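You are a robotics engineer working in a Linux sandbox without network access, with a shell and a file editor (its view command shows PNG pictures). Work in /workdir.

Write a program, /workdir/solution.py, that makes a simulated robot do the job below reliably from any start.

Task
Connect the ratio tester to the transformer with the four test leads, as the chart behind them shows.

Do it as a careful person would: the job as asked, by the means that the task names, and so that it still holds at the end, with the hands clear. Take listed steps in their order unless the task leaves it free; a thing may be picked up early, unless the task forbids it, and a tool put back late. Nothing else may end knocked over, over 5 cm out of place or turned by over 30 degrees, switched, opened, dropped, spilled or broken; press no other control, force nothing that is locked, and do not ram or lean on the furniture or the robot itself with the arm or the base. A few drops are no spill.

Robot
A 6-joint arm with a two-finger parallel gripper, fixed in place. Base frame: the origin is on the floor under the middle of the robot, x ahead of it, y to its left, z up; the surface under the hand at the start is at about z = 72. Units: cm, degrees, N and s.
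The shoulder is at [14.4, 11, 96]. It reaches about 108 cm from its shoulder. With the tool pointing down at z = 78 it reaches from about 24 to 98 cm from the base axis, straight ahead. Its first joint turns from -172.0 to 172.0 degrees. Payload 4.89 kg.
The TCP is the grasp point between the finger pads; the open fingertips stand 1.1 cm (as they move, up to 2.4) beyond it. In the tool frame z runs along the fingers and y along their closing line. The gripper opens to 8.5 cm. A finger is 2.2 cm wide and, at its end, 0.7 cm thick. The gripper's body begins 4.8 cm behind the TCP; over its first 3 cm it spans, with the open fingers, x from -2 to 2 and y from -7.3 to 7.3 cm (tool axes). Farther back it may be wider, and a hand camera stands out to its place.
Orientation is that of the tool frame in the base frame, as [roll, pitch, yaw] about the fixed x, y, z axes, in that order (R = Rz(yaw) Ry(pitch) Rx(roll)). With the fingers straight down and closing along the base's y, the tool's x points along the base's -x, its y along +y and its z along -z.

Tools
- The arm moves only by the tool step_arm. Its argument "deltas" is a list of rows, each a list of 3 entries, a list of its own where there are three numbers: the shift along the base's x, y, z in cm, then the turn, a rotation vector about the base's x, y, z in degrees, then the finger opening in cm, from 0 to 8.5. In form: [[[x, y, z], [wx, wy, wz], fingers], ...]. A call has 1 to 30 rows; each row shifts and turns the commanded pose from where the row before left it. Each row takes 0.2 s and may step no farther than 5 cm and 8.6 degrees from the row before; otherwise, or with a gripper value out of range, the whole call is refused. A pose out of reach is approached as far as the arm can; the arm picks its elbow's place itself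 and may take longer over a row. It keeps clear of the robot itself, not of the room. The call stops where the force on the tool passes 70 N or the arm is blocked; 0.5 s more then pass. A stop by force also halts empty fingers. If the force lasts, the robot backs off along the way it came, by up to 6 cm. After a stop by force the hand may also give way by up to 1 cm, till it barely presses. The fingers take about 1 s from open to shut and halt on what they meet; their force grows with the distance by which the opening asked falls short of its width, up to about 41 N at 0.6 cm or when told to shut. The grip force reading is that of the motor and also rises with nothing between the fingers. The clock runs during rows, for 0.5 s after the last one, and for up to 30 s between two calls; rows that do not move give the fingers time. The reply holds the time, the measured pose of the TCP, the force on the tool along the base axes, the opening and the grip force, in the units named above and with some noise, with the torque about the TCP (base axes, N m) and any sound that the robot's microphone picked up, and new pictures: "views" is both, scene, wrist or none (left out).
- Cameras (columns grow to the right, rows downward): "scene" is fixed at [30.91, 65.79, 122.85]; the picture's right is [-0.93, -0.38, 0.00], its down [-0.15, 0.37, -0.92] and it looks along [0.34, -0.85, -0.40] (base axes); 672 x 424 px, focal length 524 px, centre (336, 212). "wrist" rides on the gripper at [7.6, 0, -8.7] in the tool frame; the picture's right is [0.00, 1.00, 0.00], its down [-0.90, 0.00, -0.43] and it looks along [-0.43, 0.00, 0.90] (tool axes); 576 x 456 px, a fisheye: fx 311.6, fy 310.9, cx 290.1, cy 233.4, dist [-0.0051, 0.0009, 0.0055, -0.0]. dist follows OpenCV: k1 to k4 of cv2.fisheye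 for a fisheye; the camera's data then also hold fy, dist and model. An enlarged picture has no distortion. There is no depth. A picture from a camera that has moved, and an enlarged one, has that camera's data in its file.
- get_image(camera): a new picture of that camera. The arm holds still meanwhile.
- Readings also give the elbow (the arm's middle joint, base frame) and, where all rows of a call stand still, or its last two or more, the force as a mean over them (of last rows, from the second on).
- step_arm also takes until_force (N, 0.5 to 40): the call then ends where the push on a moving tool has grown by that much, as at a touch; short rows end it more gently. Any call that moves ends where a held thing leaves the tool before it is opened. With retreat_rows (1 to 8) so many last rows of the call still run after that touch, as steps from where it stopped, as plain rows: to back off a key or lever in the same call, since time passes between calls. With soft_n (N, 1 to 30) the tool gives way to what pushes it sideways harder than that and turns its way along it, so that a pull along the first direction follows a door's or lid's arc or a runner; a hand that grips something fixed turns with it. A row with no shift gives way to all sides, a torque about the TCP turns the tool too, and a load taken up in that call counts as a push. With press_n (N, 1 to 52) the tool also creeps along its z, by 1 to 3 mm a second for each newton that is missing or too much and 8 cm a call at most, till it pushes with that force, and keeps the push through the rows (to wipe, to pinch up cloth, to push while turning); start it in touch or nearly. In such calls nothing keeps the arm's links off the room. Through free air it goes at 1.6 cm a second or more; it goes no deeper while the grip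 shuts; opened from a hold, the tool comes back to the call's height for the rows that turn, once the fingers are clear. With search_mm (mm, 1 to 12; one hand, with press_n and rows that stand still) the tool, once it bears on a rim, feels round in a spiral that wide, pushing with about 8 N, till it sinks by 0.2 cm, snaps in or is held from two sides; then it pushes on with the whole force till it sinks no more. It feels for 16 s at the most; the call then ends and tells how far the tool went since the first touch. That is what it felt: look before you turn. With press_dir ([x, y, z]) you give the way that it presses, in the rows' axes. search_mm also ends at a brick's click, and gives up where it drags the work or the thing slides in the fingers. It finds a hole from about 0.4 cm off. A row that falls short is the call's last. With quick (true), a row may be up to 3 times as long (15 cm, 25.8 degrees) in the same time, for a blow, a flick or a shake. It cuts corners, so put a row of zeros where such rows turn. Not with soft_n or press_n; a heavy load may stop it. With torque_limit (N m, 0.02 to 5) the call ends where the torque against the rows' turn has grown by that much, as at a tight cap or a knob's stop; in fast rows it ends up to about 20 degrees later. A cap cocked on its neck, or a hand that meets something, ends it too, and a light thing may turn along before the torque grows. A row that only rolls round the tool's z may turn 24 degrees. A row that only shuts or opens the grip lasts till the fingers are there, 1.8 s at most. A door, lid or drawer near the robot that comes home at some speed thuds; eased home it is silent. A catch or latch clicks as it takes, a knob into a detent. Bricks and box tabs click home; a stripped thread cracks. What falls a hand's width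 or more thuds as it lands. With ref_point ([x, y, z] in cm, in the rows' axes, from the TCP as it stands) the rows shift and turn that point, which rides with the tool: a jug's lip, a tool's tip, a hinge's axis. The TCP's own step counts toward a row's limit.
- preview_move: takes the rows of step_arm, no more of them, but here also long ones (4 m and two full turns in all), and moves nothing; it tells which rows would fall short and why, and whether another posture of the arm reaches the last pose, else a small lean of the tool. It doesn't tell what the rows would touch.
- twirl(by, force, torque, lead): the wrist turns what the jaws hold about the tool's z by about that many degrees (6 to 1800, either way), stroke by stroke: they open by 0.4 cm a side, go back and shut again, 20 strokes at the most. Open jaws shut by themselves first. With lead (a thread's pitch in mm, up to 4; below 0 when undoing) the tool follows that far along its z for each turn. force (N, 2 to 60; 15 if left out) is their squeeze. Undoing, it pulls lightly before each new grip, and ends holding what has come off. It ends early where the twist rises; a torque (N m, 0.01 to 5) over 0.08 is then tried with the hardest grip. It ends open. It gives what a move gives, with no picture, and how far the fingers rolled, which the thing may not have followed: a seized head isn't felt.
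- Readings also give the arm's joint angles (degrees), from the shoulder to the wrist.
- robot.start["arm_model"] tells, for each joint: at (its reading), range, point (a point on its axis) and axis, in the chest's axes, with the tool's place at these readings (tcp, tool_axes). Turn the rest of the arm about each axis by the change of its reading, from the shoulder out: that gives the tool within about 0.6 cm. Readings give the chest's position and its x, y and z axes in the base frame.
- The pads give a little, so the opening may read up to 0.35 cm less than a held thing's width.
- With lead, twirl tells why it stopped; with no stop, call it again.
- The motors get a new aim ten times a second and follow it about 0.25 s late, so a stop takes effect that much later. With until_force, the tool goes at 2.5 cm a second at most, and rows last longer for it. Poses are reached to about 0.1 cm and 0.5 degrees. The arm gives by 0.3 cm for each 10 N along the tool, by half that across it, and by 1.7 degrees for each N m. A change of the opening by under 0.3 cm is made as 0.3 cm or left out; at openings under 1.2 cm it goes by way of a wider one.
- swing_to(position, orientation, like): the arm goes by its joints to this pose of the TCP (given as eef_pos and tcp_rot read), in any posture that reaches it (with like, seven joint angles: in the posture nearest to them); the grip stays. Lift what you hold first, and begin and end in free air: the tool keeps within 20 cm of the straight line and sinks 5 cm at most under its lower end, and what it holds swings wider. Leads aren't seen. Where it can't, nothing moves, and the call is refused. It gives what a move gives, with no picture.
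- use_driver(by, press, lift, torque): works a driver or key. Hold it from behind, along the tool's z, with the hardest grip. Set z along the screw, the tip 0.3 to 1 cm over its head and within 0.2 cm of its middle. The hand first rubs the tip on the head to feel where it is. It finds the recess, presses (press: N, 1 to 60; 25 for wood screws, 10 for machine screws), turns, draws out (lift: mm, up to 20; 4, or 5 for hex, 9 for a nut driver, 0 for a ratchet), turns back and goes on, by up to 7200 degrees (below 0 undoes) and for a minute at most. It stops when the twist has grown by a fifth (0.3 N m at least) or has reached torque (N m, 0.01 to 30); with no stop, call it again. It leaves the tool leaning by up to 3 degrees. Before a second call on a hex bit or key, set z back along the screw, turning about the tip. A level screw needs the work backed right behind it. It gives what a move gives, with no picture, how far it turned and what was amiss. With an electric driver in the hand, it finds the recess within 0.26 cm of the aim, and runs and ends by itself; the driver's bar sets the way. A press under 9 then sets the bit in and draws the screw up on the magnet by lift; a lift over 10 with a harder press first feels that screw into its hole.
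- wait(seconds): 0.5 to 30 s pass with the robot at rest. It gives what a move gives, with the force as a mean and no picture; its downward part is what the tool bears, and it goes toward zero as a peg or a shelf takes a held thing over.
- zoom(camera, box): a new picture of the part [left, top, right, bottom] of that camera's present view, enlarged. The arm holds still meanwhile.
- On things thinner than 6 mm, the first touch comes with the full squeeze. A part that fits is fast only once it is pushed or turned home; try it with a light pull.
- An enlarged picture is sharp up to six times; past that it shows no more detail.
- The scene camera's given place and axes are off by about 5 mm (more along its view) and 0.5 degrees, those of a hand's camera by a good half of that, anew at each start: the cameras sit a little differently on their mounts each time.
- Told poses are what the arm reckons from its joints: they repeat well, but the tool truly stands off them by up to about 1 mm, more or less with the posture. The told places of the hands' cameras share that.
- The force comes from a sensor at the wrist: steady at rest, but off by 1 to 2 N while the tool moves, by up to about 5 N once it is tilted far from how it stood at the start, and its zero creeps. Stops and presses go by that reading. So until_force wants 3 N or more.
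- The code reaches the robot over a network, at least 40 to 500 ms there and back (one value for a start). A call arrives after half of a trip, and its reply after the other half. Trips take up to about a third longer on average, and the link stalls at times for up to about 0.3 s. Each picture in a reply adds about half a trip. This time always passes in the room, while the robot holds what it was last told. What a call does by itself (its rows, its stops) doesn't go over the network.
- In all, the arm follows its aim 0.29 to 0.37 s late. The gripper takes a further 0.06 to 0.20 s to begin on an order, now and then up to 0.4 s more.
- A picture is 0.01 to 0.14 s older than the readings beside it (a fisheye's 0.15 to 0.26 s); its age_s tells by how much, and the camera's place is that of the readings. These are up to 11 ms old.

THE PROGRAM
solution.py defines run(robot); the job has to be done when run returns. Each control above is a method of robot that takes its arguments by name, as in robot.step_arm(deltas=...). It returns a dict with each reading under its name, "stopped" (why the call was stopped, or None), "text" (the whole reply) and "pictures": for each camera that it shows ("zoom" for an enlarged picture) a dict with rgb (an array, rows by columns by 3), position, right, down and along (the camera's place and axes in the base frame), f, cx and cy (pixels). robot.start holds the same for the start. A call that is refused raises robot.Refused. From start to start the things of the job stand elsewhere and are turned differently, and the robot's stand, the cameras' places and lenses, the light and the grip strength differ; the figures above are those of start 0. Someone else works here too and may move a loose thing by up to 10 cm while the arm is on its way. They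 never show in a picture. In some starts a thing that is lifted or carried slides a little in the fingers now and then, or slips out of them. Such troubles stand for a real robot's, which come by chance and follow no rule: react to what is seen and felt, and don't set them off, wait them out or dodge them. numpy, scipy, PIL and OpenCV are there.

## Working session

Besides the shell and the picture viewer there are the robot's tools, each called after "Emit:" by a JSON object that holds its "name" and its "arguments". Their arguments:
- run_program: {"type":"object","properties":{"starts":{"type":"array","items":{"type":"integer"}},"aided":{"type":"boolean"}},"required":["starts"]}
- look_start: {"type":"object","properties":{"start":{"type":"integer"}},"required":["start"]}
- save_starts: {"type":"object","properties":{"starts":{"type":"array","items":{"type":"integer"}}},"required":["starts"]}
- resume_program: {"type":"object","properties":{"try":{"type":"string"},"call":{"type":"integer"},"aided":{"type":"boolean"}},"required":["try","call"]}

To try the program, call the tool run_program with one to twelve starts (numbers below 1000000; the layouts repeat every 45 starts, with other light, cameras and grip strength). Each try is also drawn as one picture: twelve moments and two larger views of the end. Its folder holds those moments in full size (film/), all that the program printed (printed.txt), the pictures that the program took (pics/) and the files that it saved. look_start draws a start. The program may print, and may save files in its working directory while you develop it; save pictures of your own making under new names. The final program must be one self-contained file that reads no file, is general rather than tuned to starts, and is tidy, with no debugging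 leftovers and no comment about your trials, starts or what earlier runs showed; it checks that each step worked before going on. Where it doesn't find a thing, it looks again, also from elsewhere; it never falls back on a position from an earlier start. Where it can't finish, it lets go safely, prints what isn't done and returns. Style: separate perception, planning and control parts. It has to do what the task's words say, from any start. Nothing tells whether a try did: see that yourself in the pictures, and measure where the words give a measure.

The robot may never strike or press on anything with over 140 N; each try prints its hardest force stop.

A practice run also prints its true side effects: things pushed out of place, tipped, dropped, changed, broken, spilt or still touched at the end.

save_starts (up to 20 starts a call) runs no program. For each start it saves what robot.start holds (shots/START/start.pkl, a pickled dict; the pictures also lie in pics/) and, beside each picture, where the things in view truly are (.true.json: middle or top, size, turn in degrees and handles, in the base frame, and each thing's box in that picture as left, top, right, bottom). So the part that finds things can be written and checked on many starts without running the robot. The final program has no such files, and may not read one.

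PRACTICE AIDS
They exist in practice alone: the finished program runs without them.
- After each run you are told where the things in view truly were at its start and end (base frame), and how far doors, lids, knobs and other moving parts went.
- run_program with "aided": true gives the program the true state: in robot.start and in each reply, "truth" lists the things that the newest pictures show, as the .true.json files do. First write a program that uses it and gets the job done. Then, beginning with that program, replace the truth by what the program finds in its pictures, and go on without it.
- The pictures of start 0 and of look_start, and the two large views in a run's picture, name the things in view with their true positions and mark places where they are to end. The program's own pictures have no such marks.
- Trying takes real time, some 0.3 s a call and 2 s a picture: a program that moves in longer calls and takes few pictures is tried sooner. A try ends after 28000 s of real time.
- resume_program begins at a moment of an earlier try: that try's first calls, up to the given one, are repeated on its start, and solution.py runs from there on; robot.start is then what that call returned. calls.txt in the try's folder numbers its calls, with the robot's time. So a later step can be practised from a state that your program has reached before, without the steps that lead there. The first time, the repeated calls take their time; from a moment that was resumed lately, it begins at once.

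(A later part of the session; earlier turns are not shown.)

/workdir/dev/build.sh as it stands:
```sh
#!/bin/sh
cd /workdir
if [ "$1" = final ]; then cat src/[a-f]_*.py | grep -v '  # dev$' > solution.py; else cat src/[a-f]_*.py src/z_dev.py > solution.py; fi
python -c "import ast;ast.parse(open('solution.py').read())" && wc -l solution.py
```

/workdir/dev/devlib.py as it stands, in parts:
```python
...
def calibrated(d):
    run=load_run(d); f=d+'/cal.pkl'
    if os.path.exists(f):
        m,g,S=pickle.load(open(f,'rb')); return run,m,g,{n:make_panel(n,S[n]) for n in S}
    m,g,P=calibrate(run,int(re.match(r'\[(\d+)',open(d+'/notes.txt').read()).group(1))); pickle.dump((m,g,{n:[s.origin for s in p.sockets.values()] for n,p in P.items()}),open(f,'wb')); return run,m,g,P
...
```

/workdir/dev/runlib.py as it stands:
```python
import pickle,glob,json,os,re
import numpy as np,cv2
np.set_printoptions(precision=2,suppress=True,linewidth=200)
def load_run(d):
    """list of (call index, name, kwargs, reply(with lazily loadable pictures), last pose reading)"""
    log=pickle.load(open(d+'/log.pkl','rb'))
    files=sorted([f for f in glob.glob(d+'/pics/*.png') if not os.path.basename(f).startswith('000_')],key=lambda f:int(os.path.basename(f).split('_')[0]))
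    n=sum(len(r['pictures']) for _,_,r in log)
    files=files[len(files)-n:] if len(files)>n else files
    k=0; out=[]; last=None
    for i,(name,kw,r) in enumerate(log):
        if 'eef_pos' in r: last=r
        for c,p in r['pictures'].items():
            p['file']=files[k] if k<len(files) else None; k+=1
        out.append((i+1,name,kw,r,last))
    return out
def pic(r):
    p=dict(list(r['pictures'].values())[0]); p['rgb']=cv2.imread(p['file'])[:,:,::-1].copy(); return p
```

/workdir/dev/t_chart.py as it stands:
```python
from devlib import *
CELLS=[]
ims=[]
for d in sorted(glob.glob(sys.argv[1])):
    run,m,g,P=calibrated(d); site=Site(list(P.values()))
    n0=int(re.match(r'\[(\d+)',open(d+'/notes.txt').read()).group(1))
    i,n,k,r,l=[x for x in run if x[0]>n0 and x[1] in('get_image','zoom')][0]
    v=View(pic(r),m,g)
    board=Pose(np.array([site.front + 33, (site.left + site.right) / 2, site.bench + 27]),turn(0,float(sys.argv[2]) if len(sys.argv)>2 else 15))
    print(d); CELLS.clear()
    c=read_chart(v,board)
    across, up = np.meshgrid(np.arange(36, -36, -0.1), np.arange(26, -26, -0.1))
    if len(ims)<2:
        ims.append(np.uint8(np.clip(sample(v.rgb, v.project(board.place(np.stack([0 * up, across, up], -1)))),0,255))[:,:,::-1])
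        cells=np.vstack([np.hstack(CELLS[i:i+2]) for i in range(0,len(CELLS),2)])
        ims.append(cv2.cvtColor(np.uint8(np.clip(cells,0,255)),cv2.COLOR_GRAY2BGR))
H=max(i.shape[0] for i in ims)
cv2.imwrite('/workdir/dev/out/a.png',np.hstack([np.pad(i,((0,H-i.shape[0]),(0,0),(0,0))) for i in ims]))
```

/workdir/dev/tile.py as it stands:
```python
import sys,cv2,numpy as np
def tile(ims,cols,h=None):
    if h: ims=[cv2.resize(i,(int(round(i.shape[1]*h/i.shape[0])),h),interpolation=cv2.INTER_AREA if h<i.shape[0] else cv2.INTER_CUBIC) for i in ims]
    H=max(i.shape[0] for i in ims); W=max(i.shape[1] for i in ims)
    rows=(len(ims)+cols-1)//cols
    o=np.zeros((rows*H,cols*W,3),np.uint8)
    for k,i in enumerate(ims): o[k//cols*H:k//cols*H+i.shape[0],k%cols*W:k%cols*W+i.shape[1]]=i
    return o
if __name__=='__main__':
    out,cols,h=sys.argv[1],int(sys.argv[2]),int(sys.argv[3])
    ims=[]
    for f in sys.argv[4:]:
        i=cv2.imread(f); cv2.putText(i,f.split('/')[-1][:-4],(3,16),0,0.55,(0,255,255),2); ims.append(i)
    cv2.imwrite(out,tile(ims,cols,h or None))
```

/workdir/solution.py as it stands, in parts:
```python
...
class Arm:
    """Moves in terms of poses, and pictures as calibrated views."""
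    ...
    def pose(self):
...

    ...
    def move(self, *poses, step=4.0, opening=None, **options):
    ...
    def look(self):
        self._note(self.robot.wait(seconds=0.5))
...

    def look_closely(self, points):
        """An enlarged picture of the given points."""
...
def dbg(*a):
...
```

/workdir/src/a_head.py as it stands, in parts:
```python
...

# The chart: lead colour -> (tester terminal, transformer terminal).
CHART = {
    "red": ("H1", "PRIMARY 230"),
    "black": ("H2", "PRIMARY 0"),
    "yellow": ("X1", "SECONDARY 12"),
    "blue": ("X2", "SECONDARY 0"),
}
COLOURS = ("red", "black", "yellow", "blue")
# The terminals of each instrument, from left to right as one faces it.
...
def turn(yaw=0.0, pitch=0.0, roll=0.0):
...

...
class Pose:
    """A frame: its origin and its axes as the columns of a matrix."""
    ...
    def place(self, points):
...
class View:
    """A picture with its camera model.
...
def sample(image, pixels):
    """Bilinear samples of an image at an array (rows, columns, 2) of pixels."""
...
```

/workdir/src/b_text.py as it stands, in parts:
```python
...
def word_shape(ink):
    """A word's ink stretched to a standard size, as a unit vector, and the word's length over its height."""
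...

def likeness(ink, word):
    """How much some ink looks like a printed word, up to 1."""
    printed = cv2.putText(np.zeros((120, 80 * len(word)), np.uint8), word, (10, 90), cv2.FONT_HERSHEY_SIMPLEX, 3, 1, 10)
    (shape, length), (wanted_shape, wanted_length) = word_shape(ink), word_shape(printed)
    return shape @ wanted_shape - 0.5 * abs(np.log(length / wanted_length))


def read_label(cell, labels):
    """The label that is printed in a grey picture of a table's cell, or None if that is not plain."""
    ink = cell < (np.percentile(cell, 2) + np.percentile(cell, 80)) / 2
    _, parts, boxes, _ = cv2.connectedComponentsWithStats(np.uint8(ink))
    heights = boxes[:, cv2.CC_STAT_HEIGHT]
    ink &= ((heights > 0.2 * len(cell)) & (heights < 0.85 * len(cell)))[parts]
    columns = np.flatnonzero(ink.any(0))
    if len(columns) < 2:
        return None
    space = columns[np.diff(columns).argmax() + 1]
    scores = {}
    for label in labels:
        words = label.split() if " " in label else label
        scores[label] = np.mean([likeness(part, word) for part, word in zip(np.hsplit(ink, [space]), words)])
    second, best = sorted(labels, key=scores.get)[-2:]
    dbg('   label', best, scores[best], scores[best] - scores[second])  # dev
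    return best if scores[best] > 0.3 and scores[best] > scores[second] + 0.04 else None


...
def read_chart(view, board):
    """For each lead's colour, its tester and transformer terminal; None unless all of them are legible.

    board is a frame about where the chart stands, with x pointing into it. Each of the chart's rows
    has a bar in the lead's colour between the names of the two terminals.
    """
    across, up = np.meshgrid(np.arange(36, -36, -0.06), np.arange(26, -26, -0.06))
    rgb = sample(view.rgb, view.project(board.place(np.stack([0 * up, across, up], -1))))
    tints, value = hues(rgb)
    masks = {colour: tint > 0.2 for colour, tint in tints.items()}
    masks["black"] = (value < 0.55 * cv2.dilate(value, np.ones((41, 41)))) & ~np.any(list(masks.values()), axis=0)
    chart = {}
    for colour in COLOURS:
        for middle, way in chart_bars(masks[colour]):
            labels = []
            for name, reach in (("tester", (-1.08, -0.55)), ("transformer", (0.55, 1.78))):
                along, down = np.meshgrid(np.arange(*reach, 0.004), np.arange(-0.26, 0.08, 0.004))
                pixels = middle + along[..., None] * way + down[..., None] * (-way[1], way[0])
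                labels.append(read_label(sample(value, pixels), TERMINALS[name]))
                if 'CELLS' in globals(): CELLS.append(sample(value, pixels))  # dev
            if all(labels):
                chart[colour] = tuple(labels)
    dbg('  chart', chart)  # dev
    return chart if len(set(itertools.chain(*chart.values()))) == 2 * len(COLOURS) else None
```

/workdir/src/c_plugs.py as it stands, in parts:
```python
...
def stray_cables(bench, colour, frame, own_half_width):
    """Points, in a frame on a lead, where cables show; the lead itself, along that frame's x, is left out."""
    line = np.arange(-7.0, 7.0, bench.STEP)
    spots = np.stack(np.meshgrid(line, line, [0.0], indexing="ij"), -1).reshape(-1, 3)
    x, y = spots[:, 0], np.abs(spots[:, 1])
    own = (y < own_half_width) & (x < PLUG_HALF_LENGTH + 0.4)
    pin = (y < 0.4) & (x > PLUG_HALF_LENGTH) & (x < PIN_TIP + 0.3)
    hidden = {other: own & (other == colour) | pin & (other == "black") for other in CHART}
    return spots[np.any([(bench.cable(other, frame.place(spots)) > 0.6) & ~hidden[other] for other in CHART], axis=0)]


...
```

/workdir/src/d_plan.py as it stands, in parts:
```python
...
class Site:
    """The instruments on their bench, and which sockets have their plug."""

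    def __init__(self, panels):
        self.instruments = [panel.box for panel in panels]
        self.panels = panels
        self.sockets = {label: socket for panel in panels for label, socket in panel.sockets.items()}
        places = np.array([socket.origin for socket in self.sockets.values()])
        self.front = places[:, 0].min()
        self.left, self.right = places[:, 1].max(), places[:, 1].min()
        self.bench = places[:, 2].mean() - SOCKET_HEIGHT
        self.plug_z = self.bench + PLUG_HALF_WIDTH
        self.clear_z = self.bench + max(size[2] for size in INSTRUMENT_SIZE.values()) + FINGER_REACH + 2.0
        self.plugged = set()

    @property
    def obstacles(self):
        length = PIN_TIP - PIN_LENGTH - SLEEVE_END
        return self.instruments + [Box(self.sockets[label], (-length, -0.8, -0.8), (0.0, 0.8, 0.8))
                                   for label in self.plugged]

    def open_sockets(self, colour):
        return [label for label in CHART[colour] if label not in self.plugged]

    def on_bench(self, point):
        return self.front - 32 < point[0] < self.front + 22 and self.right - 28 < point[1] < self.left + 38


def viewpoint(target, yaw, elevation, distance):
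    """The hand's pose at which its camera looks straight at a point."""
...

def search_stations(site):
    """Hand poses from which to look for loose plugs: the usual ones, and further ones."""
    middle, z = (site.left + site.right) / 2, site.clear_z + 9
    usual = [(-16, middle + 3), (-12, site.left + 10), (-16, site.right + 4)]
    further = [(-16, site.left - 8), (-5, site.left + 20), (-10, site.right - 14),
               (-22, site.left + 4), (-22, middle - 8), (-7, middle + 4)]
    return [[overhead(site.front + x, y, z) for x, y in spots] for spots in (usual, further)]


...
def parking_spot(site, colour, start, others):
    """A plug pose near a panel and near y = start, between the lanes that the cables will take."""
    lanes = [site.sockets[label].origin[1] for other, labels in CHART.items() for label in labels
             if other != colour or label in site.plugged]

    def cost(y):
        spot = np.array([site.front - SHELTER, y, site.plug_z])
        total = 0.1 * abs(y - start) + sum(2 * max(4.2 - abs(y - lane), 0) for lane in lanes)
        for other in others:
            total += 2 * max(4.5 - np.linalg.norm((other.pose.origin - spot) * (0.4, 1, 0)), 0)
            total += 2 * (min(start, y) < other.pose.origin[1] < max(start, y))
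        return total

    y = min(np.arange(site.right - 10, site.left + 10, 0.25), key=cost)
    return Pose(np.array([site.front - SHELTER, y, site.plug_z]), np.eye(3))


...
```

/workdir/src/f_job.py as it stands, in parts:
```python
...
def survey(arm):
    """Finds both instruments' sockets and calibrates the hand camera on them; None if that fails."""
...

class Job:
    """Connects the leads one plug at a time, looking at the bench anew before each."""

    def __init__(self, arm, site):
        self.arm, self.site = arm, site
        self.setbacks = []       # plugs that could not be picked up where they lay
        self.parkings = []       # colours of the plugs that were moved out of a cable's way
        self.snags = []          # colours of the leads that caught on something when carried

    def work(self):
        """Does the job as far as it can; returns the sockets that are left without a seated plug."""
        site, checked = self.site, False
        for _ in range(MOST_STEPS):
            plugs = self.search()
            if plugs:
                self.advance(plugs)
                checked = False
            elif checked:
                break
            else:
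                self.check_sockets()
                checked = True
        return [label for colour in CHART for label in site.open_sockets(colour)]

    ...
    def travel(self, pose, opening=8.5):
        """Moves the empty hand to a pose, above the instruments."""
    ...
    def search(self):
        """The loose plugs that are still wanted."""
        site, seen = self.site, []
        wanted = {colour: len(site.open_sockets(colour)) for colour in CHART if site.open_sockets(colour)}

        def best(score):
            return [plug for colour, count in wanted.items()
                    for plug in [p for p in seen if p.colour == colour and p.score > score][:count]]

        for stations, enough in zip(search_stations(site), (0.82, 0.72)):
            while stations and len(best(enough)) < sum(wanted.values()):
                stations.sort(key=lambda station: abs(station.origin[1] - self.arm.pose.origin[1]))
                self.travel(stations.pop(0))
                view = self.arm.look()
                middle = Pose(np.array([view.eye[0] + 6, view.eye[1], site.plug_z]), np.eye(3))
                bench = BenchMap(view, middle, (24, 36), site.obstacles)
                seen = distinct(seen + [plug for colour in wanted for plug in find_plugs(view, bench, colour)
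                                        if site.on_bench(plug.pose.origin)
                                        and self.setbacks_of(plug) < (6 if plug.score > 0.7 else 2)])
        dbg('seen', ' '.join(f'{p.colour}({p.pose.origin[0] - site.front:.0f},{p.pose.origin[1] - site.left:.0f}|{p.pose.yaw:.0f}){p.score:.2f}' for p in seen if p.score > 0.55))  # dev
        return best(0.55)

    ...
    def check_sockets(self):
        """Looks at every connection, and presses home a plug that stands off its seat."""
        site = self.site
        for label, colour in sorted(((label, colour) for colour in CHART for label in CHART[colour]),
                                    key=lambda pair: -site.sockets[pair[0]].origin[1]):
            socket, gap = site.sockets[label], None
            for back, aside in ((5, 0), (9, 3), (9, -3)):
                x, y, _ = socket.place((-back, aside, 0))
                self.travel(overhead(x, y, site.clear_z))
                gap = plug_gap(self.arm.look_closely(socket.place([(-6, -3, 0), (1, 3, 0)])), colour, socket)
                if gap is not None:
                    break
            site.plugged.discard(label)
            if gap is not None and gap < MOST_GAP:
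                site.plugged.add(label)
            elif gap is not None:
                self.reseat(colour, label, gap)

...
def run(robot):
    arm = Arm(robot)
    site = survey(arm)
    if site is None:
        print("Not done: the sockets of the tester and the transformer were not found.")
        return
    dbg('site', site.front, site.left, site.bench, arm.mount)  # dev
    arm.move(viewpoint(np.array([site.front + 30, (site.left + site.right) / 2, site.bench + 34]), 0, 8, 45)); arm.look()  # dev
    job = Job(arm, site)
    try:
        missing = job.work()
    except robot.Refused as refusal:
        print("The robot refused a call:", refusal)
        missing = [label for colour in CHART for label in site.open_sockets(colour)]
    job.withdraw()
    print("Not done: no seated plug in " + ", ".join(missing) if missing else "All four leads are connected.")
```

View /workdir/dev/out/a.png

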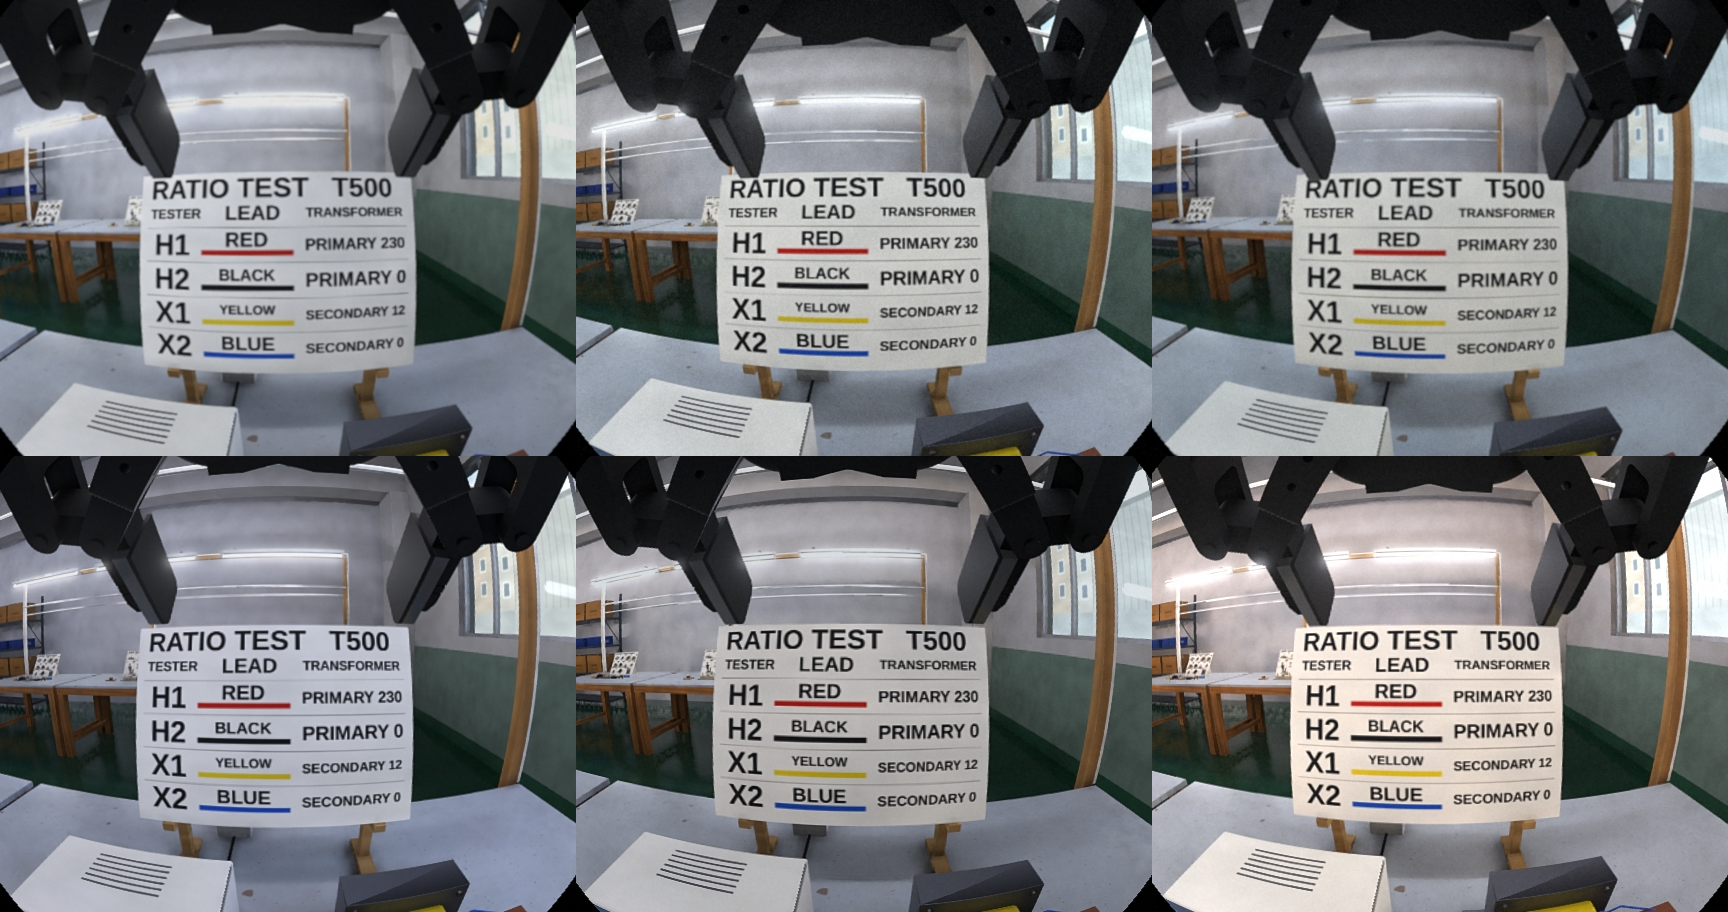

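```bash
cd /workdir && python - <<'E'
p='/workdir/src/b_text.py'; s=open(p).read()
a=s.index('def likeness'); b=s.index('def read_label')
s=s[:a]+'''def likeness(ink, word):
    """How much some ink looks like a word printed with or without serifs, up to 1."""
    shape, length = word_shape(ink)
    prints = [word_shape(cv2.putText(np.zeros((120, 80 * len(word)), np.uint8), word, (10, 90), font, 3, 1, 10))
              for font in (cv2.FONT_HERSHEY_SIMPLEX, cv2.FONT_HERSHEY_COMPLEX)]
    return max(shape @ other - 0.5 * abs(np.log(length / other_length)) for other, other_length in prints)


'''+s[b:]
open(p,'w').write(s)
E
sed -i 's/^CELLS=\[\]/import devlib; CELLS=devlib.CELLS=[]/' dev/t_chart.py
python dev/t_chart.py 'runs/018_start2[01]'
```

```text
runs/018_start20
   label H1 0.8138750839897885 0.20352492660967447
   label PRIMARY 230 0.768570163732279 0.24992860993589516
   label H2 0.8798352802194997 0.3910304268611014
   label PRIMARY 0 0.844671518109575 0.3920091224894482
   label X1 0.7970590299952784 0.19521220761758806
   label SECONDARY 12 0.6226078755783001 0.26357593268215473
   label X2 0.8797026905030576 0.2470409619775077
   label SECONDARY 0 0.7376530796159769 0.4292085878283678
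  chart {'red': ('H1', 'PRIMARY 230'), 'black': ('H2', 'PRIMARY 0'), 'yellow': ('X1', 'SECONDARY 12'), 'blue': ('X2', 'SECONDARY 0')}
runs/018_start21
   label H1 0.8144973464746514 0.208483962482797
   label PRIMARY 230 0.7505019229648116 0.23312059820813513
   label H2 0.8806950354849643 0.41941143791219665
   label PRIMARY 0 0.8076936042401517 0.3791328357131163
   label X1 0.8232838848512868 0.2073032142716812
   label SECONDARY 12 0.5966932359258613 0.23316761699892952
   label X2 0.8878877087107352 0.27576966594182906
   label SECONDARY 0 0.6770761121055624 0.3764975067010423
  chart {'red': ('H1', 'PRIMARY 230'), 'black': ('H2', 'PRIMARY 0'), 'yellow': ('X1', 'SECONDARY 12'), 'blue': ('X2', 'SECONDARY 0')}
```

View /workdir/dev/out/a.png

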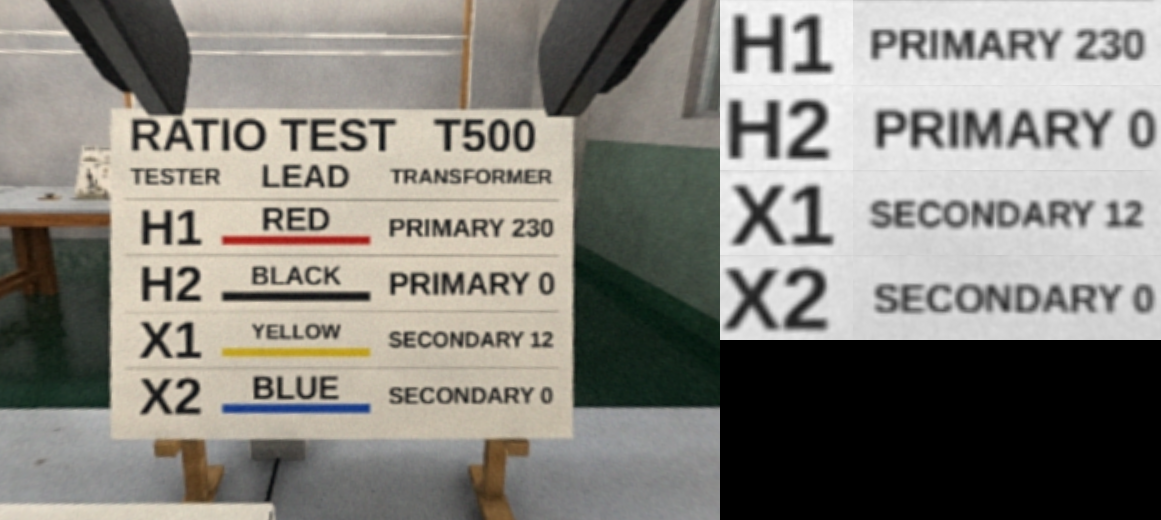

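```bash
cd /workdir && grep -n "CHART" src/*.py && python - <<'E'
def sub(p,*pairs):
    p='/workdir/src/'+p; s=open(p).read()
    for a,b in pairs:
        assert a in s,(p,a); s=s.replace(a,b)
    open(p,'w').write(s)
s=open('/workdir/src/a_head.py').read()
a=s.index('# The chart: lead'); b=s.index('COLOURS = ')
open('/workdir/src/a_head.py','w').write(s[:a]+s[b:])
sub('b_text.py',('(-1.08, -0.55)','(-1.18, -0.55)'),('(0.55, 1.78)','(0.55, 1.84)'),('(-0.26, 0.08, 0.004)','(-0.28, 0.1, 0.004)'),('heights > 0.2 *','heights > 0.17 *'),
 ("                if 'CELLS' in globals(): CELLS.append(sample(value, pixels))  # dev\n",''))
sub('c_plugs.py',('for other in CHART','for other in COLOURS'))
sub('d_plan.py',('for label in CHART[colour] if','for label in self.chart[colour] if'),('in CHART.items()','in site.chart.items()'),
 ('"""The instruments on their bench, and which sockets have their plug."""','"""The instruments on their bench, what the chart asks for, and which sockets have their plug."""'),
 ('        self.panels = panels\n',''),
 ('        self.plugged = set()\n','        self.chart = {}\n        self.plugged = set()\n'),
 ('''def search_stations(site):''','''def chart_stations(site):
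    """A frame about where the chart stands behind the instruments, and hand poses from which to read it."""
    board = Pose(np.array([site.front + 33, (site.left + site.right) / 2, site.bench + 27]), turn(0, 15))
    return board, [viewpoint(board.place((-5, 0, 6)), *station) for station in ((0, 8, 45), (-12, 14, 48), (12, 14, 48))]


def search_stations(site):'''))
sub('f_job.py',('for colour in CHART for label in site.open','for colour in COLOURS for label in site.open'),
 ('for colour in CHART if','for colour in COLOURS if'),
 ('for colour in CHART for label in CHART[colour]','for colour in COLOURS for label in site.chart[colour]'),
 ('''    arm.move(viewpoint(np.array([site.front + 30, (site.left + site.right) / 2, site.bench + 34]), 0, 8, 45)); arm.look()  # dev
''','''    site.chart = consult_chart(arm, site)
    if site.chart is None:
        print("Not done: the chart could not be read.")
        return
'''),
 ('''class Job:''','''def consult_chart(arm, site):
    """What the chart asks for, or None if it can't be read from anywhere."""
    board, stations = chart_stations(site)
    for station in stations:
        arm.move(station)
        chart = (read_chart(arm.look_closely(board.place([(0, -28, -18), (0, 28, 18)])), board)
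                 or read_chart(arm.look(), board))
        if chart:
            return chart
    return None


class Job:'''))
E
grep -n CHART src/*.py; dev/build.sh
cat >> solution.py <<'E'

def _run(robot):
    arm=Arm(robot); site=survey(arm)
    dbg('site', site.front, site.left, site.bench, arm.mount)
    board, stations = chart_stations(site); out=[]
    for station in stations:
        arm.move(station)
        out.append(np.round(np.linalg.norm(arm.pose.origin-station.origin),1))
        for v in (arm.look_closely(board.place([(0, -28, -18), (0, 28, 18)])), arm.look()):
            c=read_chart(v,board)
            out.append(c=={'red': ('H1', 'PRIMARY 230'), 'black': ('H2', 'PRIMARY 0'), 'yellow': ('X1', 'SECONDARY 12'), 'blue': ('X2', 'SECONDARY 0')} if c else None)
    Job(arm,site).travel(search_stations(site)[0][0])
    print(*out)
E
```

```text
src/a_head.py:16:CHART = {
src/c_plugs.py:267:    hidden = {other: own & (other == colour) | pin & (other == "black") for other in CHART}
src/c_plugs.py:268:    return spots[np.any([(bench.cable(other, frame.place(spots)) > 0.6) & ~hidden[other] for other in CHART], axis=0)]
src/d_plan.py:63:        return [label for label in CHART[colour] if label not in self.plugged]
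src/d_plan.py:131:    lanes = [site.sockets[label].origin[1] for other, labels in CHART.items() for label in labels
src/f_job.py:72:        return [label for colour in CHART for label in site.open_sockets(colour)]
src/f_job.py:116:        wanted = {colour: len(site.open_sockets(colour)) for colour in CHART if site.open_sockets(colour)}
src/f_job.py:150:        for label, colour in sorted(((label, colour) for colour in CHART for label in CHART[colour]),
src/f_job.py:399:        missing = [label for colour in CHART for label in site.open_sockets(colour)]
1444 solution.py
```

```bash
cd /workdir && cat > dev/t_chart2.py <<'E'
from devlib import *
import devlib
L=[]
devlib.dbg=lambda *a: L.append(a)
ok={'red': ('H1', 'PRIMARY 230'), 'black': ('H2', 'PRIMARY 0'), 'yellow': ('X1', 'SECONDARY 12'), 'blue': ('X2', 'SECONDARY 0')}
for d in sorted(glob.glob(sys.argv[1])):
    run,m,g,P=calibrated(d); site=Site(list(P.values()))
    n0=int(re.match(r'\[(\d+)',open(d+'/notes.txt').read()).group(1))
    i,n,k,r,l=[x for x in run if x[0]>n0 and x[1] in('get_image','zoom')][0]
    board,_=chart_stations(site); L.clear()
    c=read_chart(View(pic(r),m,g),board)
    A=np.array([a[2:] for a in L if 'label' in a[0]])
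    print(d,c==ok,len(A),A.min(0).round(2))
E
python dev/t_chart2.py 'runs/01[78]_*'
```

```text
runs/017_start11 True 8 [0.73 0.22]
runs/017_start13 True 8 [0.49 0.21]
runs/017_start14 True 8 [0.7 0.2]
runs/017_start17 True 8 [0.61 0.2 ]
runs/017_start19 True 8 [0.72 0.2 ]
runs/017_start2 False 8 [-0.95  0.03]
runs/017_start20 True 8 [0.68 0.21]
runs/017_start3 False 8 [-0.97  0.01]
runs/017_start45 True 8 [0.74 0.21]
runs/017_start5 True 8 [0.7  0.19]
runs/017_start7 True 8 [0.7 0.2]
runs/017_start8 True 8 [0.56 0.16]
runs/018_start17 True 8 [0.56 0.18]
runs/018_start20 False 8 [-1.12  0.03]
runs/018_start21 True 8 [0.6  0.21]
runs/018_start22 True 8 [0.71 0.2 ]
runs/018_start24 True 8 [0.67 0.18]
runs/018_start26 True 8 [0.69 0.21]
runs/018_start27 False 8 [-0.98  0.01]
runs/018_start9 True 8 [0.6  0.19]
```

```bash
cd /workdir && cat > dev/t_chart3.py <<'E'
from devlib import *
import devlib
L=[];C=[]
devlib.dbg=lambda *a: L.append(a)
o=devlib.read_label
def rl(cell,labels):
    C.append(cell); return o(cell,labels)
devlib.read_label=rl
ims=[]
for d in sys.argv[1:]:
    run,m,g,P=calibrated(d); site=Site(list(P.values()))
    n0=int(re.match(r'\[(\d+)',open(d+'/notes.txt').read()).group(1))
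    i,n,k,r,l=[x for x in run if x[0]>n0 and x[1] in('get_image','zoom')][0]
    board,_=chart_stations(site); L.clear(); C.clear()
    c=read_chart(View(pic(r),m,g),board)
    print([ (a[1],round(a[2],2)) for a in L if 'label' in a[0]])
    ims.append(np.vstack([np.hstack(C[i:i+2]) for i in range(0,8,2)]))
cv2.imwrite('/workdir/dev/out/a.png',np.uint8(np.clip(np.hstack(ims),0,255)))
E
python dev/t_chart3.py runs/017_start2 runs/018_start20 runs/017_start13
```

```text
[('H1', np.float64(0.82)), ('PRIMARY 230', np.float64(0.77)), ('H2', np.float64(0.9)), ('PRIMARY 0', np.float64(0.84)), ('X1', np.float64(0.82)), ('PRIMARY 0', np.float64(-0.95)), ('X2', np.float64(0.88)), ('SECONDARY 0', np.float64(0.66))]
[('H1', np.float64(0.82)), ('PRIMARY 230', np.float64(0.78)), ('H2', np.float64(0.88)), ('PRIMARY 0', np.float64(0.84)), ('X1', np.float64(0.8)), ('SECONDARY 0', np.float64(-1.12)), ('X2', np.float64(0.88)), ('SECONDARY 0', np.float64(0.74))]
[('H1', np.float64(0.83)), ('PRIMARY 230', np.float64(0.69)), ('H2', np.float64(0.89)), ('PRIMARY 0', np.float64(0.79)), ('X1', np.float64(0.84)), ('SECONDARY 12', np.float64(0.49)), ('X2', np.float64(0.9)), ('SECONDARY 0', np.float64(0.57))]
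```

View /workdir/dev/out/a.png

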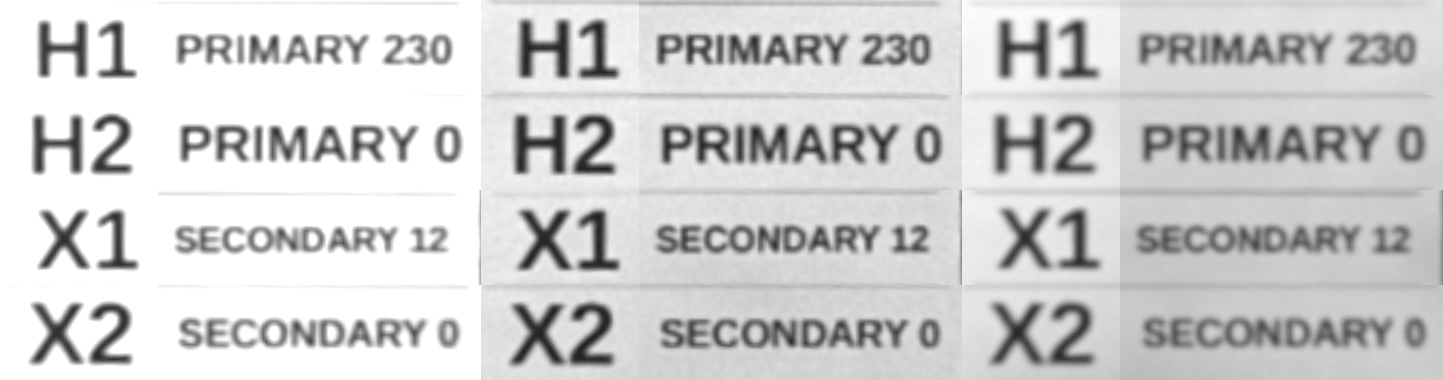

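```bash
cd /workdir && python - <<'E'
p='/workdir/src/b_text.py'; s=open(p).read()
a=s.index('    ink = cell < '); b=s.index('    columns = np.flatnonzero')
s=s[:a]+'''    cell = cell / cv2.morphologyEx(cell, cv2.MORPH_CLOSE, np.ones((31, 31)))
    ink = cell < (np.percentile(cell, 2) + np.percentile(cell, 70)) / 2
    _, parts, boxes, _ = cv2.connectedComponentsWithStats(np.uint8(ink))
    left, top, width, height = boxes[:, :4].T
    inside = (left > 0) & (top > 0) & (left + width < cell.shape[1]) & (top + height < cell.shape[0])
    ink &= (inside & (height > 0.17 * cell.shape[0]))[parts]
'''+s[b:]
open(p,'w').write(s)
E
python dev/t_chart2.py 'runs/01[78]_*' | cut -c6- | paste - -; dev/build.sh
cat >> solution.py <<'E'

def _run(robot):
    arm=Arm(robot); site=survey(arm)
    dbg('site', site.front, site.left, site.bench, arm.mount)
    board, stations = chart_stations(site); out=[]
    for station in stations:
        arm.move(station)
        out.append(np.round(np.linalg.norm(arm.pose.origin-station.origin),1))
        for v in (arm.look_closely(board.place([(0, -28, -18), (0, 28, 18)])), arm.look()):
            c=read_chart(v,board)
            out.append(c=={'red': ('H1', 'PRIMARY 230'), 'black': ('H2', 'PRIMARY 0'), 'yellow': ('X1', 'SECONDARY 12'), 'blue': ('X2', 'SECONDARY 0')} if c else None)
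    Job(arm,site).travel(search_stations(site)[0][0])
    print(*out)
E
```

```text
017_start11 True 8 [0.72 0.2 ]	017_start13 True 8 [0.54 0.22]
017_start14 True 8 [0.7 0.2]	017_start17 True 8 [0.65 0.21]
017_start19 True 8 [0.72 0.2 ]	017_start2 True 8 [0.66 0.21]
017_start20 True 8 [0.68 0.21]	017_start3 True 8 [0.64 0.2 ]
017_start45 True 8 [0.76 0.21]	017_start5 True 8 [0.7  0.19]
017_start7 True 8 [0.66 0.2 ]	017_start8 True 8 [0.57 0.2 ]
018_start17 True 8 [0.6  0.21]	018_start20 True 8 [0.62 0.2 ]
018_start21 True 8 [0.6  0.21]	018_start22 True 8 [0.7 0.2]
018_start24 True 8 [0.69 0.19]	018_start26 True 8 [0.74 0.21]
018_start27 True 8 [0.51 0.16]	018_start9 True 8 [0.62 0.2 ]
1446 solution.py
```

Emit:
{"name": "run_program", "arguments": {"starts": [28,30,32,35,36,37,39,41,44,13]}}

```text
start 28: the program ran to its end; ended at 51 s after 43 calls; force stops 0; side effects: none; picture: runs/019_start28/film.png
truly, at the start (base frame, cm): red test lead middle [58.0, 10.8, 72.2]; red plug middle [70.2, 10.7, 72.6], turned -117.0 degrees; red plug middle [65.1, 0.8, 72.6], turned -117.0 degrees; black test lead middle [54.0, -10.1, 72.2]; black plug middle [64.6, -3.9, 72.6], turned -87.0 degrees; black plug middle [65.2, -15.1, 72.6], turned -87.0 degrees; yellow test lead middle [54.8, -36.2, 72.2]; yellow plug middle [63.5, -28.1, 72.6], turned -72.0 degrees; yellow plug middle [66.5, -38.9, 72.6], turned -77.0 degrees; blue test lead middle [56.7, -52.6, 72.2]; blue plug middle [68.5, -49.5, 72.6], turned -99.0 degrees; blue plug middle [66.0, -60.4, 72.6], turned -103.0 degrees
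truly, at the end (base frame, cm): red test lead middle [58.0, 10.8, 72.2]; red plug middle [70.2, 10.7, 72.6], turned -117.0 degrees; red plug middle [65.1, 0.8, 72.6], turned -117.0 degrees; black test lead middle [54.0, -10.1, 72.2]; black plug middle [64.6, -3.9, 72.6], turned -87.0 degrees; black plug middle [65.2, -15.1, 72.6], turned -87.0 degrees; yellow test lead middle [54.8, -36.2, 72.2]; yellow plug middle [63.5, -28.1, 72.6], turned -72.0 degrees; yellow plug middle [66.5, -38.9, 72.6], turned -77.0 degrees; blue test lead middle [56.7, -52.6, 72.2]; blue plug middle [68.5, -49.5, 72.6], turned -99.0 degrees; blue plug middle [66.0, -60.4, 72.6], turned -103.0 degrees
0.1 True True 0.1 True True 0.1 True True
events:

start 30: the program ran to its end; ended at 58 s after 43 calls; force stops 0; side effects: none; picture: runs/019_start30/film.png
truly, at the start (base frame, cm): red test lead middle [48.1, 7.1, 72.2]; red plug middle [59.8, 10.6, 72.6], turned -100.0 degrees; red plug middle [57.8, -0.4, 72.6], turned -100.0 degrees; black test lead middle [51.0, -13.1, 72.2]; black plug middle [60.3, -5.2, 72.6], turned -77.0 degrees; black plug middle [62.8, -16.1, 72.6], turned -76.0 degrees; yellow test lead middle [46.4, -23.8, 72.3]; yellow plug middle [58.7, -24.0, 72.7], turned -118.0 degrees; yellow plug middle [53.1, -34.0, 72.6], turned -119.0 degrees; blue test lead middle [49.0, -51.9, 72.2]; blue plug middle [56.2, -42.0, 72.6], turned -64.0 degrees; blue plug middle [61.2, -52.1, 72.6], turned -64.0 degrees
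truly, at the end (base frame, cm): red test lead middle [48.1, 7.1, 72.2]; red plug middle [59.8, 10.6, 72.6], turned -100.0 degrees; red plug middle [57.8, -0.4, 72.6], turned -100.0 degrees; black test lead middle [51.0, -13.1, 72.2]; black plug middle [60.3, -5.2, 72.6], turned -77.0 degrees; black plug middle [62.8, -16.1, 72.6], turned -76.0 degrees; yellow test lead middle [46.4, -23.8, 72.3]; yellow plug middle [58.7, -24.0, 72.7], turned -118.0 degrees; yellow plug middle [53.1, -34.0, 72.6], turned -119.0 degrees; blue test lead middle [49.0, -51.9, 72.2]; blue plug middle [56.2, -42.0, 72.6], turned -64.0 degrees; blue plug middle [61.2, -52.1, 72.6], turned -64.0 degrees
0.1 True True 0.0 True True 0.1 True True
events:

start 32: the program ran to its end; ended at 53 s after 43 calls; force stops 0; side effects: none; picture: runs/019_start32/film.png
truly, at the start (base frame, cm): red test lead middle [45.5, 9.4, 72.2]; red plug middle [57.6, 11.0, 72.6], turned -109.0 degrees; red plug middle [53.9, 0.5, 72.6], turned -109.0 degrees; black test lead middle [42.5, -13.1, 72.2]; black plug middle [51.7, -5.0, 72.6], turned -76.0 degrees; black plug middle [54.5, -15.8, 72.6], turned -76.0 degrees; yellow test lead middle [47.0, -28.4, 72.2]; yellow plug middle [58.3, -23.7, 72.6], turned -95.0 degrees; yellow plug middle [57.4, -34.9, 72.6], turned -95.0 degrees; blue test lead middle [46.6, -51.7, 72.2]; blue plug middle [54.9, -42.7, 72.6], turned -70.0 degrees; blue plug middle [58.7, -53.2, 72.6], turned -70.0 degrees
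truly, at the end (base frame, cm): red test lead middle [45.5, 9.4, 72.2]; red plug middle [57.6, 11.0, 72.6], turned -109.0 degrees; red plug middle [53.9, 0.5, 72.6], turned -109.0 degrees; black test lead middle [42.5, -13.1, 72.2]; black plug middle [51.7, -5.0, 72.6], turned -76.0 degrees; black plug middle [54.5, -15.8, 72.6], turned -76.0 degrees; yellow test lead middle [47.0, -28.4, 72.2]; yellow plug middle [58.3, -23.7, 72.6], turned -95.0 degrees; yellow plug middle [57.4, -34.9, 72.6], turned -95.0 degrees; blue test lead middle [46.6, -51.7, 72.2]; blue plug middle [54.9, -42.7, 72.6], turned -70.0 degrees; blue plug middle [58.7, -53.2, 72.6], turned -70.0 degrees
0.1 True True 0.1 True True 0.2 True True
events:

start 35: the program ran to its end; ended at 50 s after 43 calls; force stops 0; side effects: none; picture: runs/019_start35/film.png
truly, at the start (base frame, cm): red test lead middle [39.4, 4.4, 72.2]; red plug middle [49.3, 11.6, 72.6], turned -81.0 degrees; red plug middle [51.1, 0.5, 72.6], turned -81.0 degrees; black test lead middle [39.1, -11.9, 72.2]; black plug middle [49.2, -5.0, 72.6], turned -83.0 degrees; black plug middle [50.6, -16.1, 72.6], turned -83.0 degrees; yellow test lead middle [40.0, -31.8, 72.5]; yellow plug middle [51.9, -22.2, 72.6], turned -79.0 degrees; yellow plug middle [53.9, -33.2, 72.6], turned -79.0 degrees; blue test lead middle [34.7, -36.2, 72.2]; blue plug middle [46.9, -36.3, 72.6], turned -118.0 degrees; blue plug middle [41.7, -46.2, 72.6], turned -118.0 degrees
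truly, at the end (base frame, cm): red test lead middle [39.4, 4.4, 72.2]; red plug middle [49.3, 11.6, 72.6], turned -81.0 degrees; red plug middle [51.1, 0.5, 72.6], turned -81.0 degrees; black test lead middle [39.1, -11.9, 72.2]; black plug middle [49.2, -5.0, 72.6], turned -83.0 degrees; black plug middle [50.6, -16.1, 72.6], turned -83.0 degrees; yellow test lead middle [40.0, -31.8, 72.5]; yellow plug middle [51.9, -22.2, 72.6], turned -79.0 degrees; yellow plug middle [53.9, -33.2, 72.6], turned -79.0 degrees; blue test lead middle [34.7, -36.2, 72.2]; blue plug middle [46.9, -36.3, 72.6], turned -118.0 degrees; blue plug middle [41.7, -46.2, 72.6], turned -118.0 degrees
0.1 True True 0.1 True True 0.1 True True
events:

start 36: the program ran to its end; ended at 51 s after 43 calls; force stops 0; side effects: none; picture: runs/019_start36/film.png
truly, at the start (base frame, cm): red test lead middle [55.8, 19.3, 72.2]; red plug middle [68.0, 17.7, 72.6], turned -125.0 degrees; red plug middle [61.6, 8.5, 72.6], turned -125.0 degrees; black test lead middle [55.2, -14.9, 72.3]; black plug middle [62.6, -5.0, 72.6], turned -65.0 degrees; black plug middle [67.4, -15.2, 72.6], turned -63.0 degrees; yellow test lead middle [49.4, -24.1, 72.3]; yellow plug middle [60.1, -17.4, 72.7], turned -83.0 degrees; yellow plug middle [60.5, -28.8, 72.6], turned -87.0 degrees; blue test lead middle [54.5, -41.3, 72.2]; blue plug middle [66.7, -41.5, 72.6], turned -118.0 degrees; blue plug middle [61.4, -51.4, 72.6], turned -118.0 degrees
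truly, at the end (base frame, cm): red test lead middle [55.8, 19.3, 72.2]; red plug middle [68.0, 17.7, 72.6], turned -125.0 degrees; red plug middle [61.6, 8.5, 72.6], turned -125.0 degrees; black test lead middle [55.2, -14.9, 72.3]; black plug middle [62.6, -5.0, 72.6], turned -65.0 degrees; black plug middle [67.4, -15.2, 72.6], turned -63.0 degrees; yellow test lead middle [49.4, -24.1, 72.3]; yellow plug middle [60.1, -17.4, 72.7], turned -83.0 degrees; yellow plug middle [60.5, -28.8, 72.6], turned -87.0 degrees; blue test lead middle [54.5, -41.3, 72.2]; blue plug middle [66.7, -41.5, 72.6], turned -118.0 degrees; blue plug middle [61.4, -51.4, 72.6], turned -118.0 degrees
0.1 True True 0.1 True True 0.1 True True
events:

start 37: the program ran to its end; ended at 66 s after 43 calls; force stops 0; side effects: none; picture: runs/019_start37/film.png
truly, at the start (base frame, cm): red test lead middle [48.9, 12.4, 72.2]; red plug middle [60.9, 9.9, 72.6], turned -129.0 degrees; red plug middle [53.9, 1.2, 72.6], turned -129.0 degrees; black test lead middle [47.7, -12.8, 72.2]; black plug middle [58.8, -7.8, 72.6], turned -93.0 degrees; black plug middle [58.2, -19.0, 72.6], turned -93.0 degrees; yellow test lead middle [39.7, -25.1, 72.3]; yellow plug middle [51.6, -25.3, 72.6], turned -116.0 degrees; yellow plug middle [46.8, -35.2, 72.6], turned -119.0 degrees; blue test lead middle [43.8, -55.7, 72.2]; blue plug middle [53.6, -48.3, 72.6], turned -80.0 degrees; blue plug middle [55.5, -59.3, 72.6], turned -80.0 degrees
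truly, at the end (base frame, cm): red test lead middle [48.9, 12.4, 72.2]; red plug middle [60.9, 9.9, 72.6], turned -129.0 degrees; red plug middle [53.9, 1.2, 72.6], turned -129.0 degrees; black test lead middle [47.7, -12.8, 72.2]; black plug middle [58.8, -7.8, 72.6], turned -93.0 degrees; black plug middle [58.2, -19.0, 72.6], turned -93.0 degrees; yellow test lead middle [39.7, -25.1, 72.3]; yellow plug middle [51.6, -25.3, 72.6], turned -116.0 degrees; yellow plug middle [46.8, -35.2, 72.6], turned -119.0 degrees; blue test lead middle [43.8, -55.7, 72.2]; blue plug middle [53.6, -48.3, 72.6], turned -80.0 degrees; blue plug middle [55.5, -59.3, 72.6], turned -80.0 degrees
0.1 True True 0.0 True True 0.1 True True
events:

start 39: the program ran to its end; ended at 70 s after 43 calls; force stops 0; side effects: none; picture: runs/019_start39/film.png
truly, at the start (base frame, cm): red test lead middle [62.5, 15.5, 72.2]; red plug middle [74.7, 13.9, 72.6], turned -125.0 degrees; red plug middle [68.2, 4.7, 72.6], turned -125.0 degrees; black test lead middle [46.7, -23.0, 72.2]; black plug middle [55.3, -14.2, 72.6], turned -72.0 degrees; black plug middle [58.8, -24.9, 72.6], turned -72.0 degrees; yellow test lead middle [44.9, -39.3, 72.3]; yellow plug middle [52.4, -29.9, 72.6], turned -64.0 degrees; yellow plug middle [57.3, -40.2, 72.7], turned -66.0 degrees; blue test lead middle [49.8, -49.5, 72.2]; blue plug middle [62.1, -48.4, 72.6], turned -111.0 degrees; blue plug middle [57.7, -58.7, 72.6], turned -113.0 degrees
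truly, at the end (base frame, cm): red test lead middle [62.5, 15.5, 72.2]; red plug middle [74.7, 13.9, 72.6], turned -125.0 degrees; red plug middle [68.2, 4.7, 72.6], turned -125.0 degrees; black test lead middle [46.7, -23.0, 72.2]; black plug middle [55.3, -14.2, 72.6], turned -72.0 degrees; black plug middle [58.8, -24.9, 72.6], turned -72.0 degrees; yellow test lead middle [44.9, -39.3, 72.3]; yellow plug middle [52.4, -29.9, 72.6], turned -64.0 degrees; yellow plug middle [57.3, -40.2, 72.7], turned -66.0 degrees; blue test lead middle [49.8, -49.5, 72.2]; blue plug middle [62.1, -48.4, 72.6], turned -111.0 degrees; blue plug middle [57.7, -58.7, 72.6], turned -113.0 degrees
0.0 True True 0.1 True True 0.1 True True
events:

start 41: the program ran to its end; ended at 47 s after 43 calls; force stops 0; side effects: none; picture: runs/019_start41/film.png
truly, at the start (base frame, cm): red test lead middle [40.8, 9.5, 72.2]; red plug middle [54.0, 10.6, 72.6], turned -109.0 degrees; red plug middle [48.2, 2.9, 72.6], turned -100.0 degrees; black test lead middle [42.0, -7.3, 72.2]; black plug middle [54.3, -5.7, 72.6], turned -103.0 degrees; black plug middle [49.5, -15.6, 72.6], turned -114.0 degrees; yellow test lead middle [45.4, -30.8, 72.2]; yellow plug middle [55.5, -23.9, 72.6], turned -83.0 degrees; yellow plug middle [56.9, -35.0, 72.6], turned -83.0 degrees; blue test lead middle [40.9, -48.6, 72.2]; blue plug middle [50.4, -40.9, 72.6], turned -78.0 degrees; blue plug middle [52.7, -51.9, 72.6], turned -78.0 degrees
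truly, at the end (base frame, cm): red test lead middle [40.8, 9.5, 72.2]; red plug middle [54.0, 10.6, 72.6], turned -109.0 degrees; red plug middle [48.2, 2.9, 72.6], turned -100.0 degrees; black test lead middle [42.0, -7.3, 72.2]; black plug middle [54.3, -5.7, 72.6], turned -103.0 degrees; black plug middle [49.5, -15.6, 72.6], turned -114.0 degrees; yellow test lead middle [45.4, -30.8, 72.2]; yellow plug middle [55.5, -23.9, 72.6], turned -83.0 degrees; yellow plug middle [56.9, -35.0, 72.6], turned -83.0 degrees; blue test lead middle [40.9, -48.6, 72.2]; blue plug middle [50.4, -40.9, 72.6], turned -78.0 degrees; blue plug middle [52.7, -51.9, 72.6], turned -78.0 degrees
0.1 True True 0.1 True True 0.1 True True
events:

start 44: the program ran to its end; ended at 57 s after 43 calls; force stops 0; side effects: none; picture: runs/019_start44/film.png
truly, at the start (base frame, cm): red test lead middle [49.4, 12.5, 72.2]; red plug middle [61.2, 15.8, 72.6], turned -101.0 degrees; red plug middle [59.0, 4.8, 72.6], turned -101.0 degrees; black test lead middle [46.6, -6.2, 72.2]; black plug middle [58.7, -4.7, 72.6], turned -110.0 degrees; black plug middle [54.8, -15.2, 72.6], turned -110.0 degrees; yellow test lead middle [51.6, -26.0, 72.2]; yellow plug middle [63.5, -23.4, 72.6], turned -105.0 degrees; yellow plug middle [60.6, -34.2, 72.6], turned -105.0 degrees; blue test lead middle [49.6, -54.0, 72.2]; blue plug middle [57.8, -45.0, 72.6], turned -70.0 degrees; blue plug middle [61.7, -55.5, 72.6], turned -70.0 degrees
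truly, at the end (base frame, cm): red test lead middle [49.4, 12.5, 72.2]; red plug middle [61.2, 15.8, 72.6], turned -101.0 degrees; red plug middle [59.0, 4.8, 72.6], turned -101.0 degrees; black test lead middle [46.6, -6.2, 72.2]; black plug middle [58.7, -4.7, 72.6], turned -110.0 degrees; black plug middle [54.8, -15.2, 72.6], turned -110.0 degrees; yellow test lead middle [51.6, -26.0, 72.2]; yellow plug middle [63.5, -23.4, 72.6], turned -105.0 degrees; yellow plug middle [60.6, -34.2, 72.6], turned -105.0 degrees; blue test lead middle [49.6, -54.0, 72.2]; blue plug middle [57.8, -45.0, 72.6], turned -70.0 degrees; blue plug middle [61.7, -55.5, 72.6], turned -70.0 degrees
0.2 True True 0.1 True True 0.0 True True
events:

start 13: the program ran to its end; ended at 51 s after 43 calls; force stops 0; side effects: none; picture: runs/019_start13/film.png
truly, at the start (base frame, cm): red test lead middle [54.9, 30.1, 72.2]; red plug middle [66.9, 32.4, 72.6], turned -106.0 degrees; red plug middle [63.7, 21.6, 72.6], turned -106.0 degrees; black test lead middle [48.1, 2.9, 72.2]; black plug middle [60.3, 3.4, 72.6], turned -115.0 degrees; black plug middle [55.5, -6.8, 72.6], turned -115.0 degrees; yellow test lead middle [51.6, -17.6, 72.2]; yellow plug middle [63.5, -14.8, 72.6], turned -104.0 degrees; yellow plug middle [60.7, -25.7, 72.6], turned -104.0 degrees; blue test lead middle [52.0, -47.0, 72.2]; blue plug middle [60.8, -38.6, 72.6], turned -73.0 degrees; blue plug middle [64.0, -49.3, 72.6], turned -73.0 degrees
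truly, at the end (base frame, cm): red test lead middle [54.9, 30.1, 72.2]; red plug middle [66.9, 32.4, 72.6], turned -106.0 degrees; red plug middle [63.7, 21.6, 72.6], turned -106.0 degrees; black test lead middle [48.1, 2.9, 72.2]; black plug middle [60.3, 3.4, 72.6], turned -115.0 degrees; black plug middle [55.5, -6.8, 72.6], turned -115.0 degrees; yellow test lead middle [51.6, -17.6, 72.2]; yellow plug middle [63.5, -14.8, 72.6], turned -104.0 degrees; yellow plug middle [60.7, -25.7, 72.6], turned -104.0 degrees; blue test lead middle [52.0, -47.0, 72.2]; blue plug middle [60.8, -38.6, 72.6], turned -73.0 degrees; blue plug middle [64.0, -49.3, 72.6], turned -73.0 degrees
0.1 True True 0.1 True True 0.1 True True
events:
```

```bash
cd /workdir && dev/build.sh && tail -5 solution.py | cut -c1-100 && cat runs/019_*/notes.txt | grep label | awk '{print $(NF-1), $NF}' | python -c "
import sys,numpy as np
A=np.loadtxt(sys.stdin); print(len(A),A.min(0),np.percentile(A,5,axis=0))"
```

```text
1446 solution.py
def terr(colour,pose):
    c=[t for t in (_REC and _REC.truth or []) if t['name']==colour+' plug']
    if not c: return '-'
    t=min(c,key=lambda t:np.linalg.norm(np.array(t['centre'])-pose.origin))
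    return np.r_[pose.axes.T@(pose.place([.2,0,0])-t['centre']),wrap(2*(pose.yaw-t['yaw']-90))/2]
491 [-0.89  0.03] [0.52 0.19]
```

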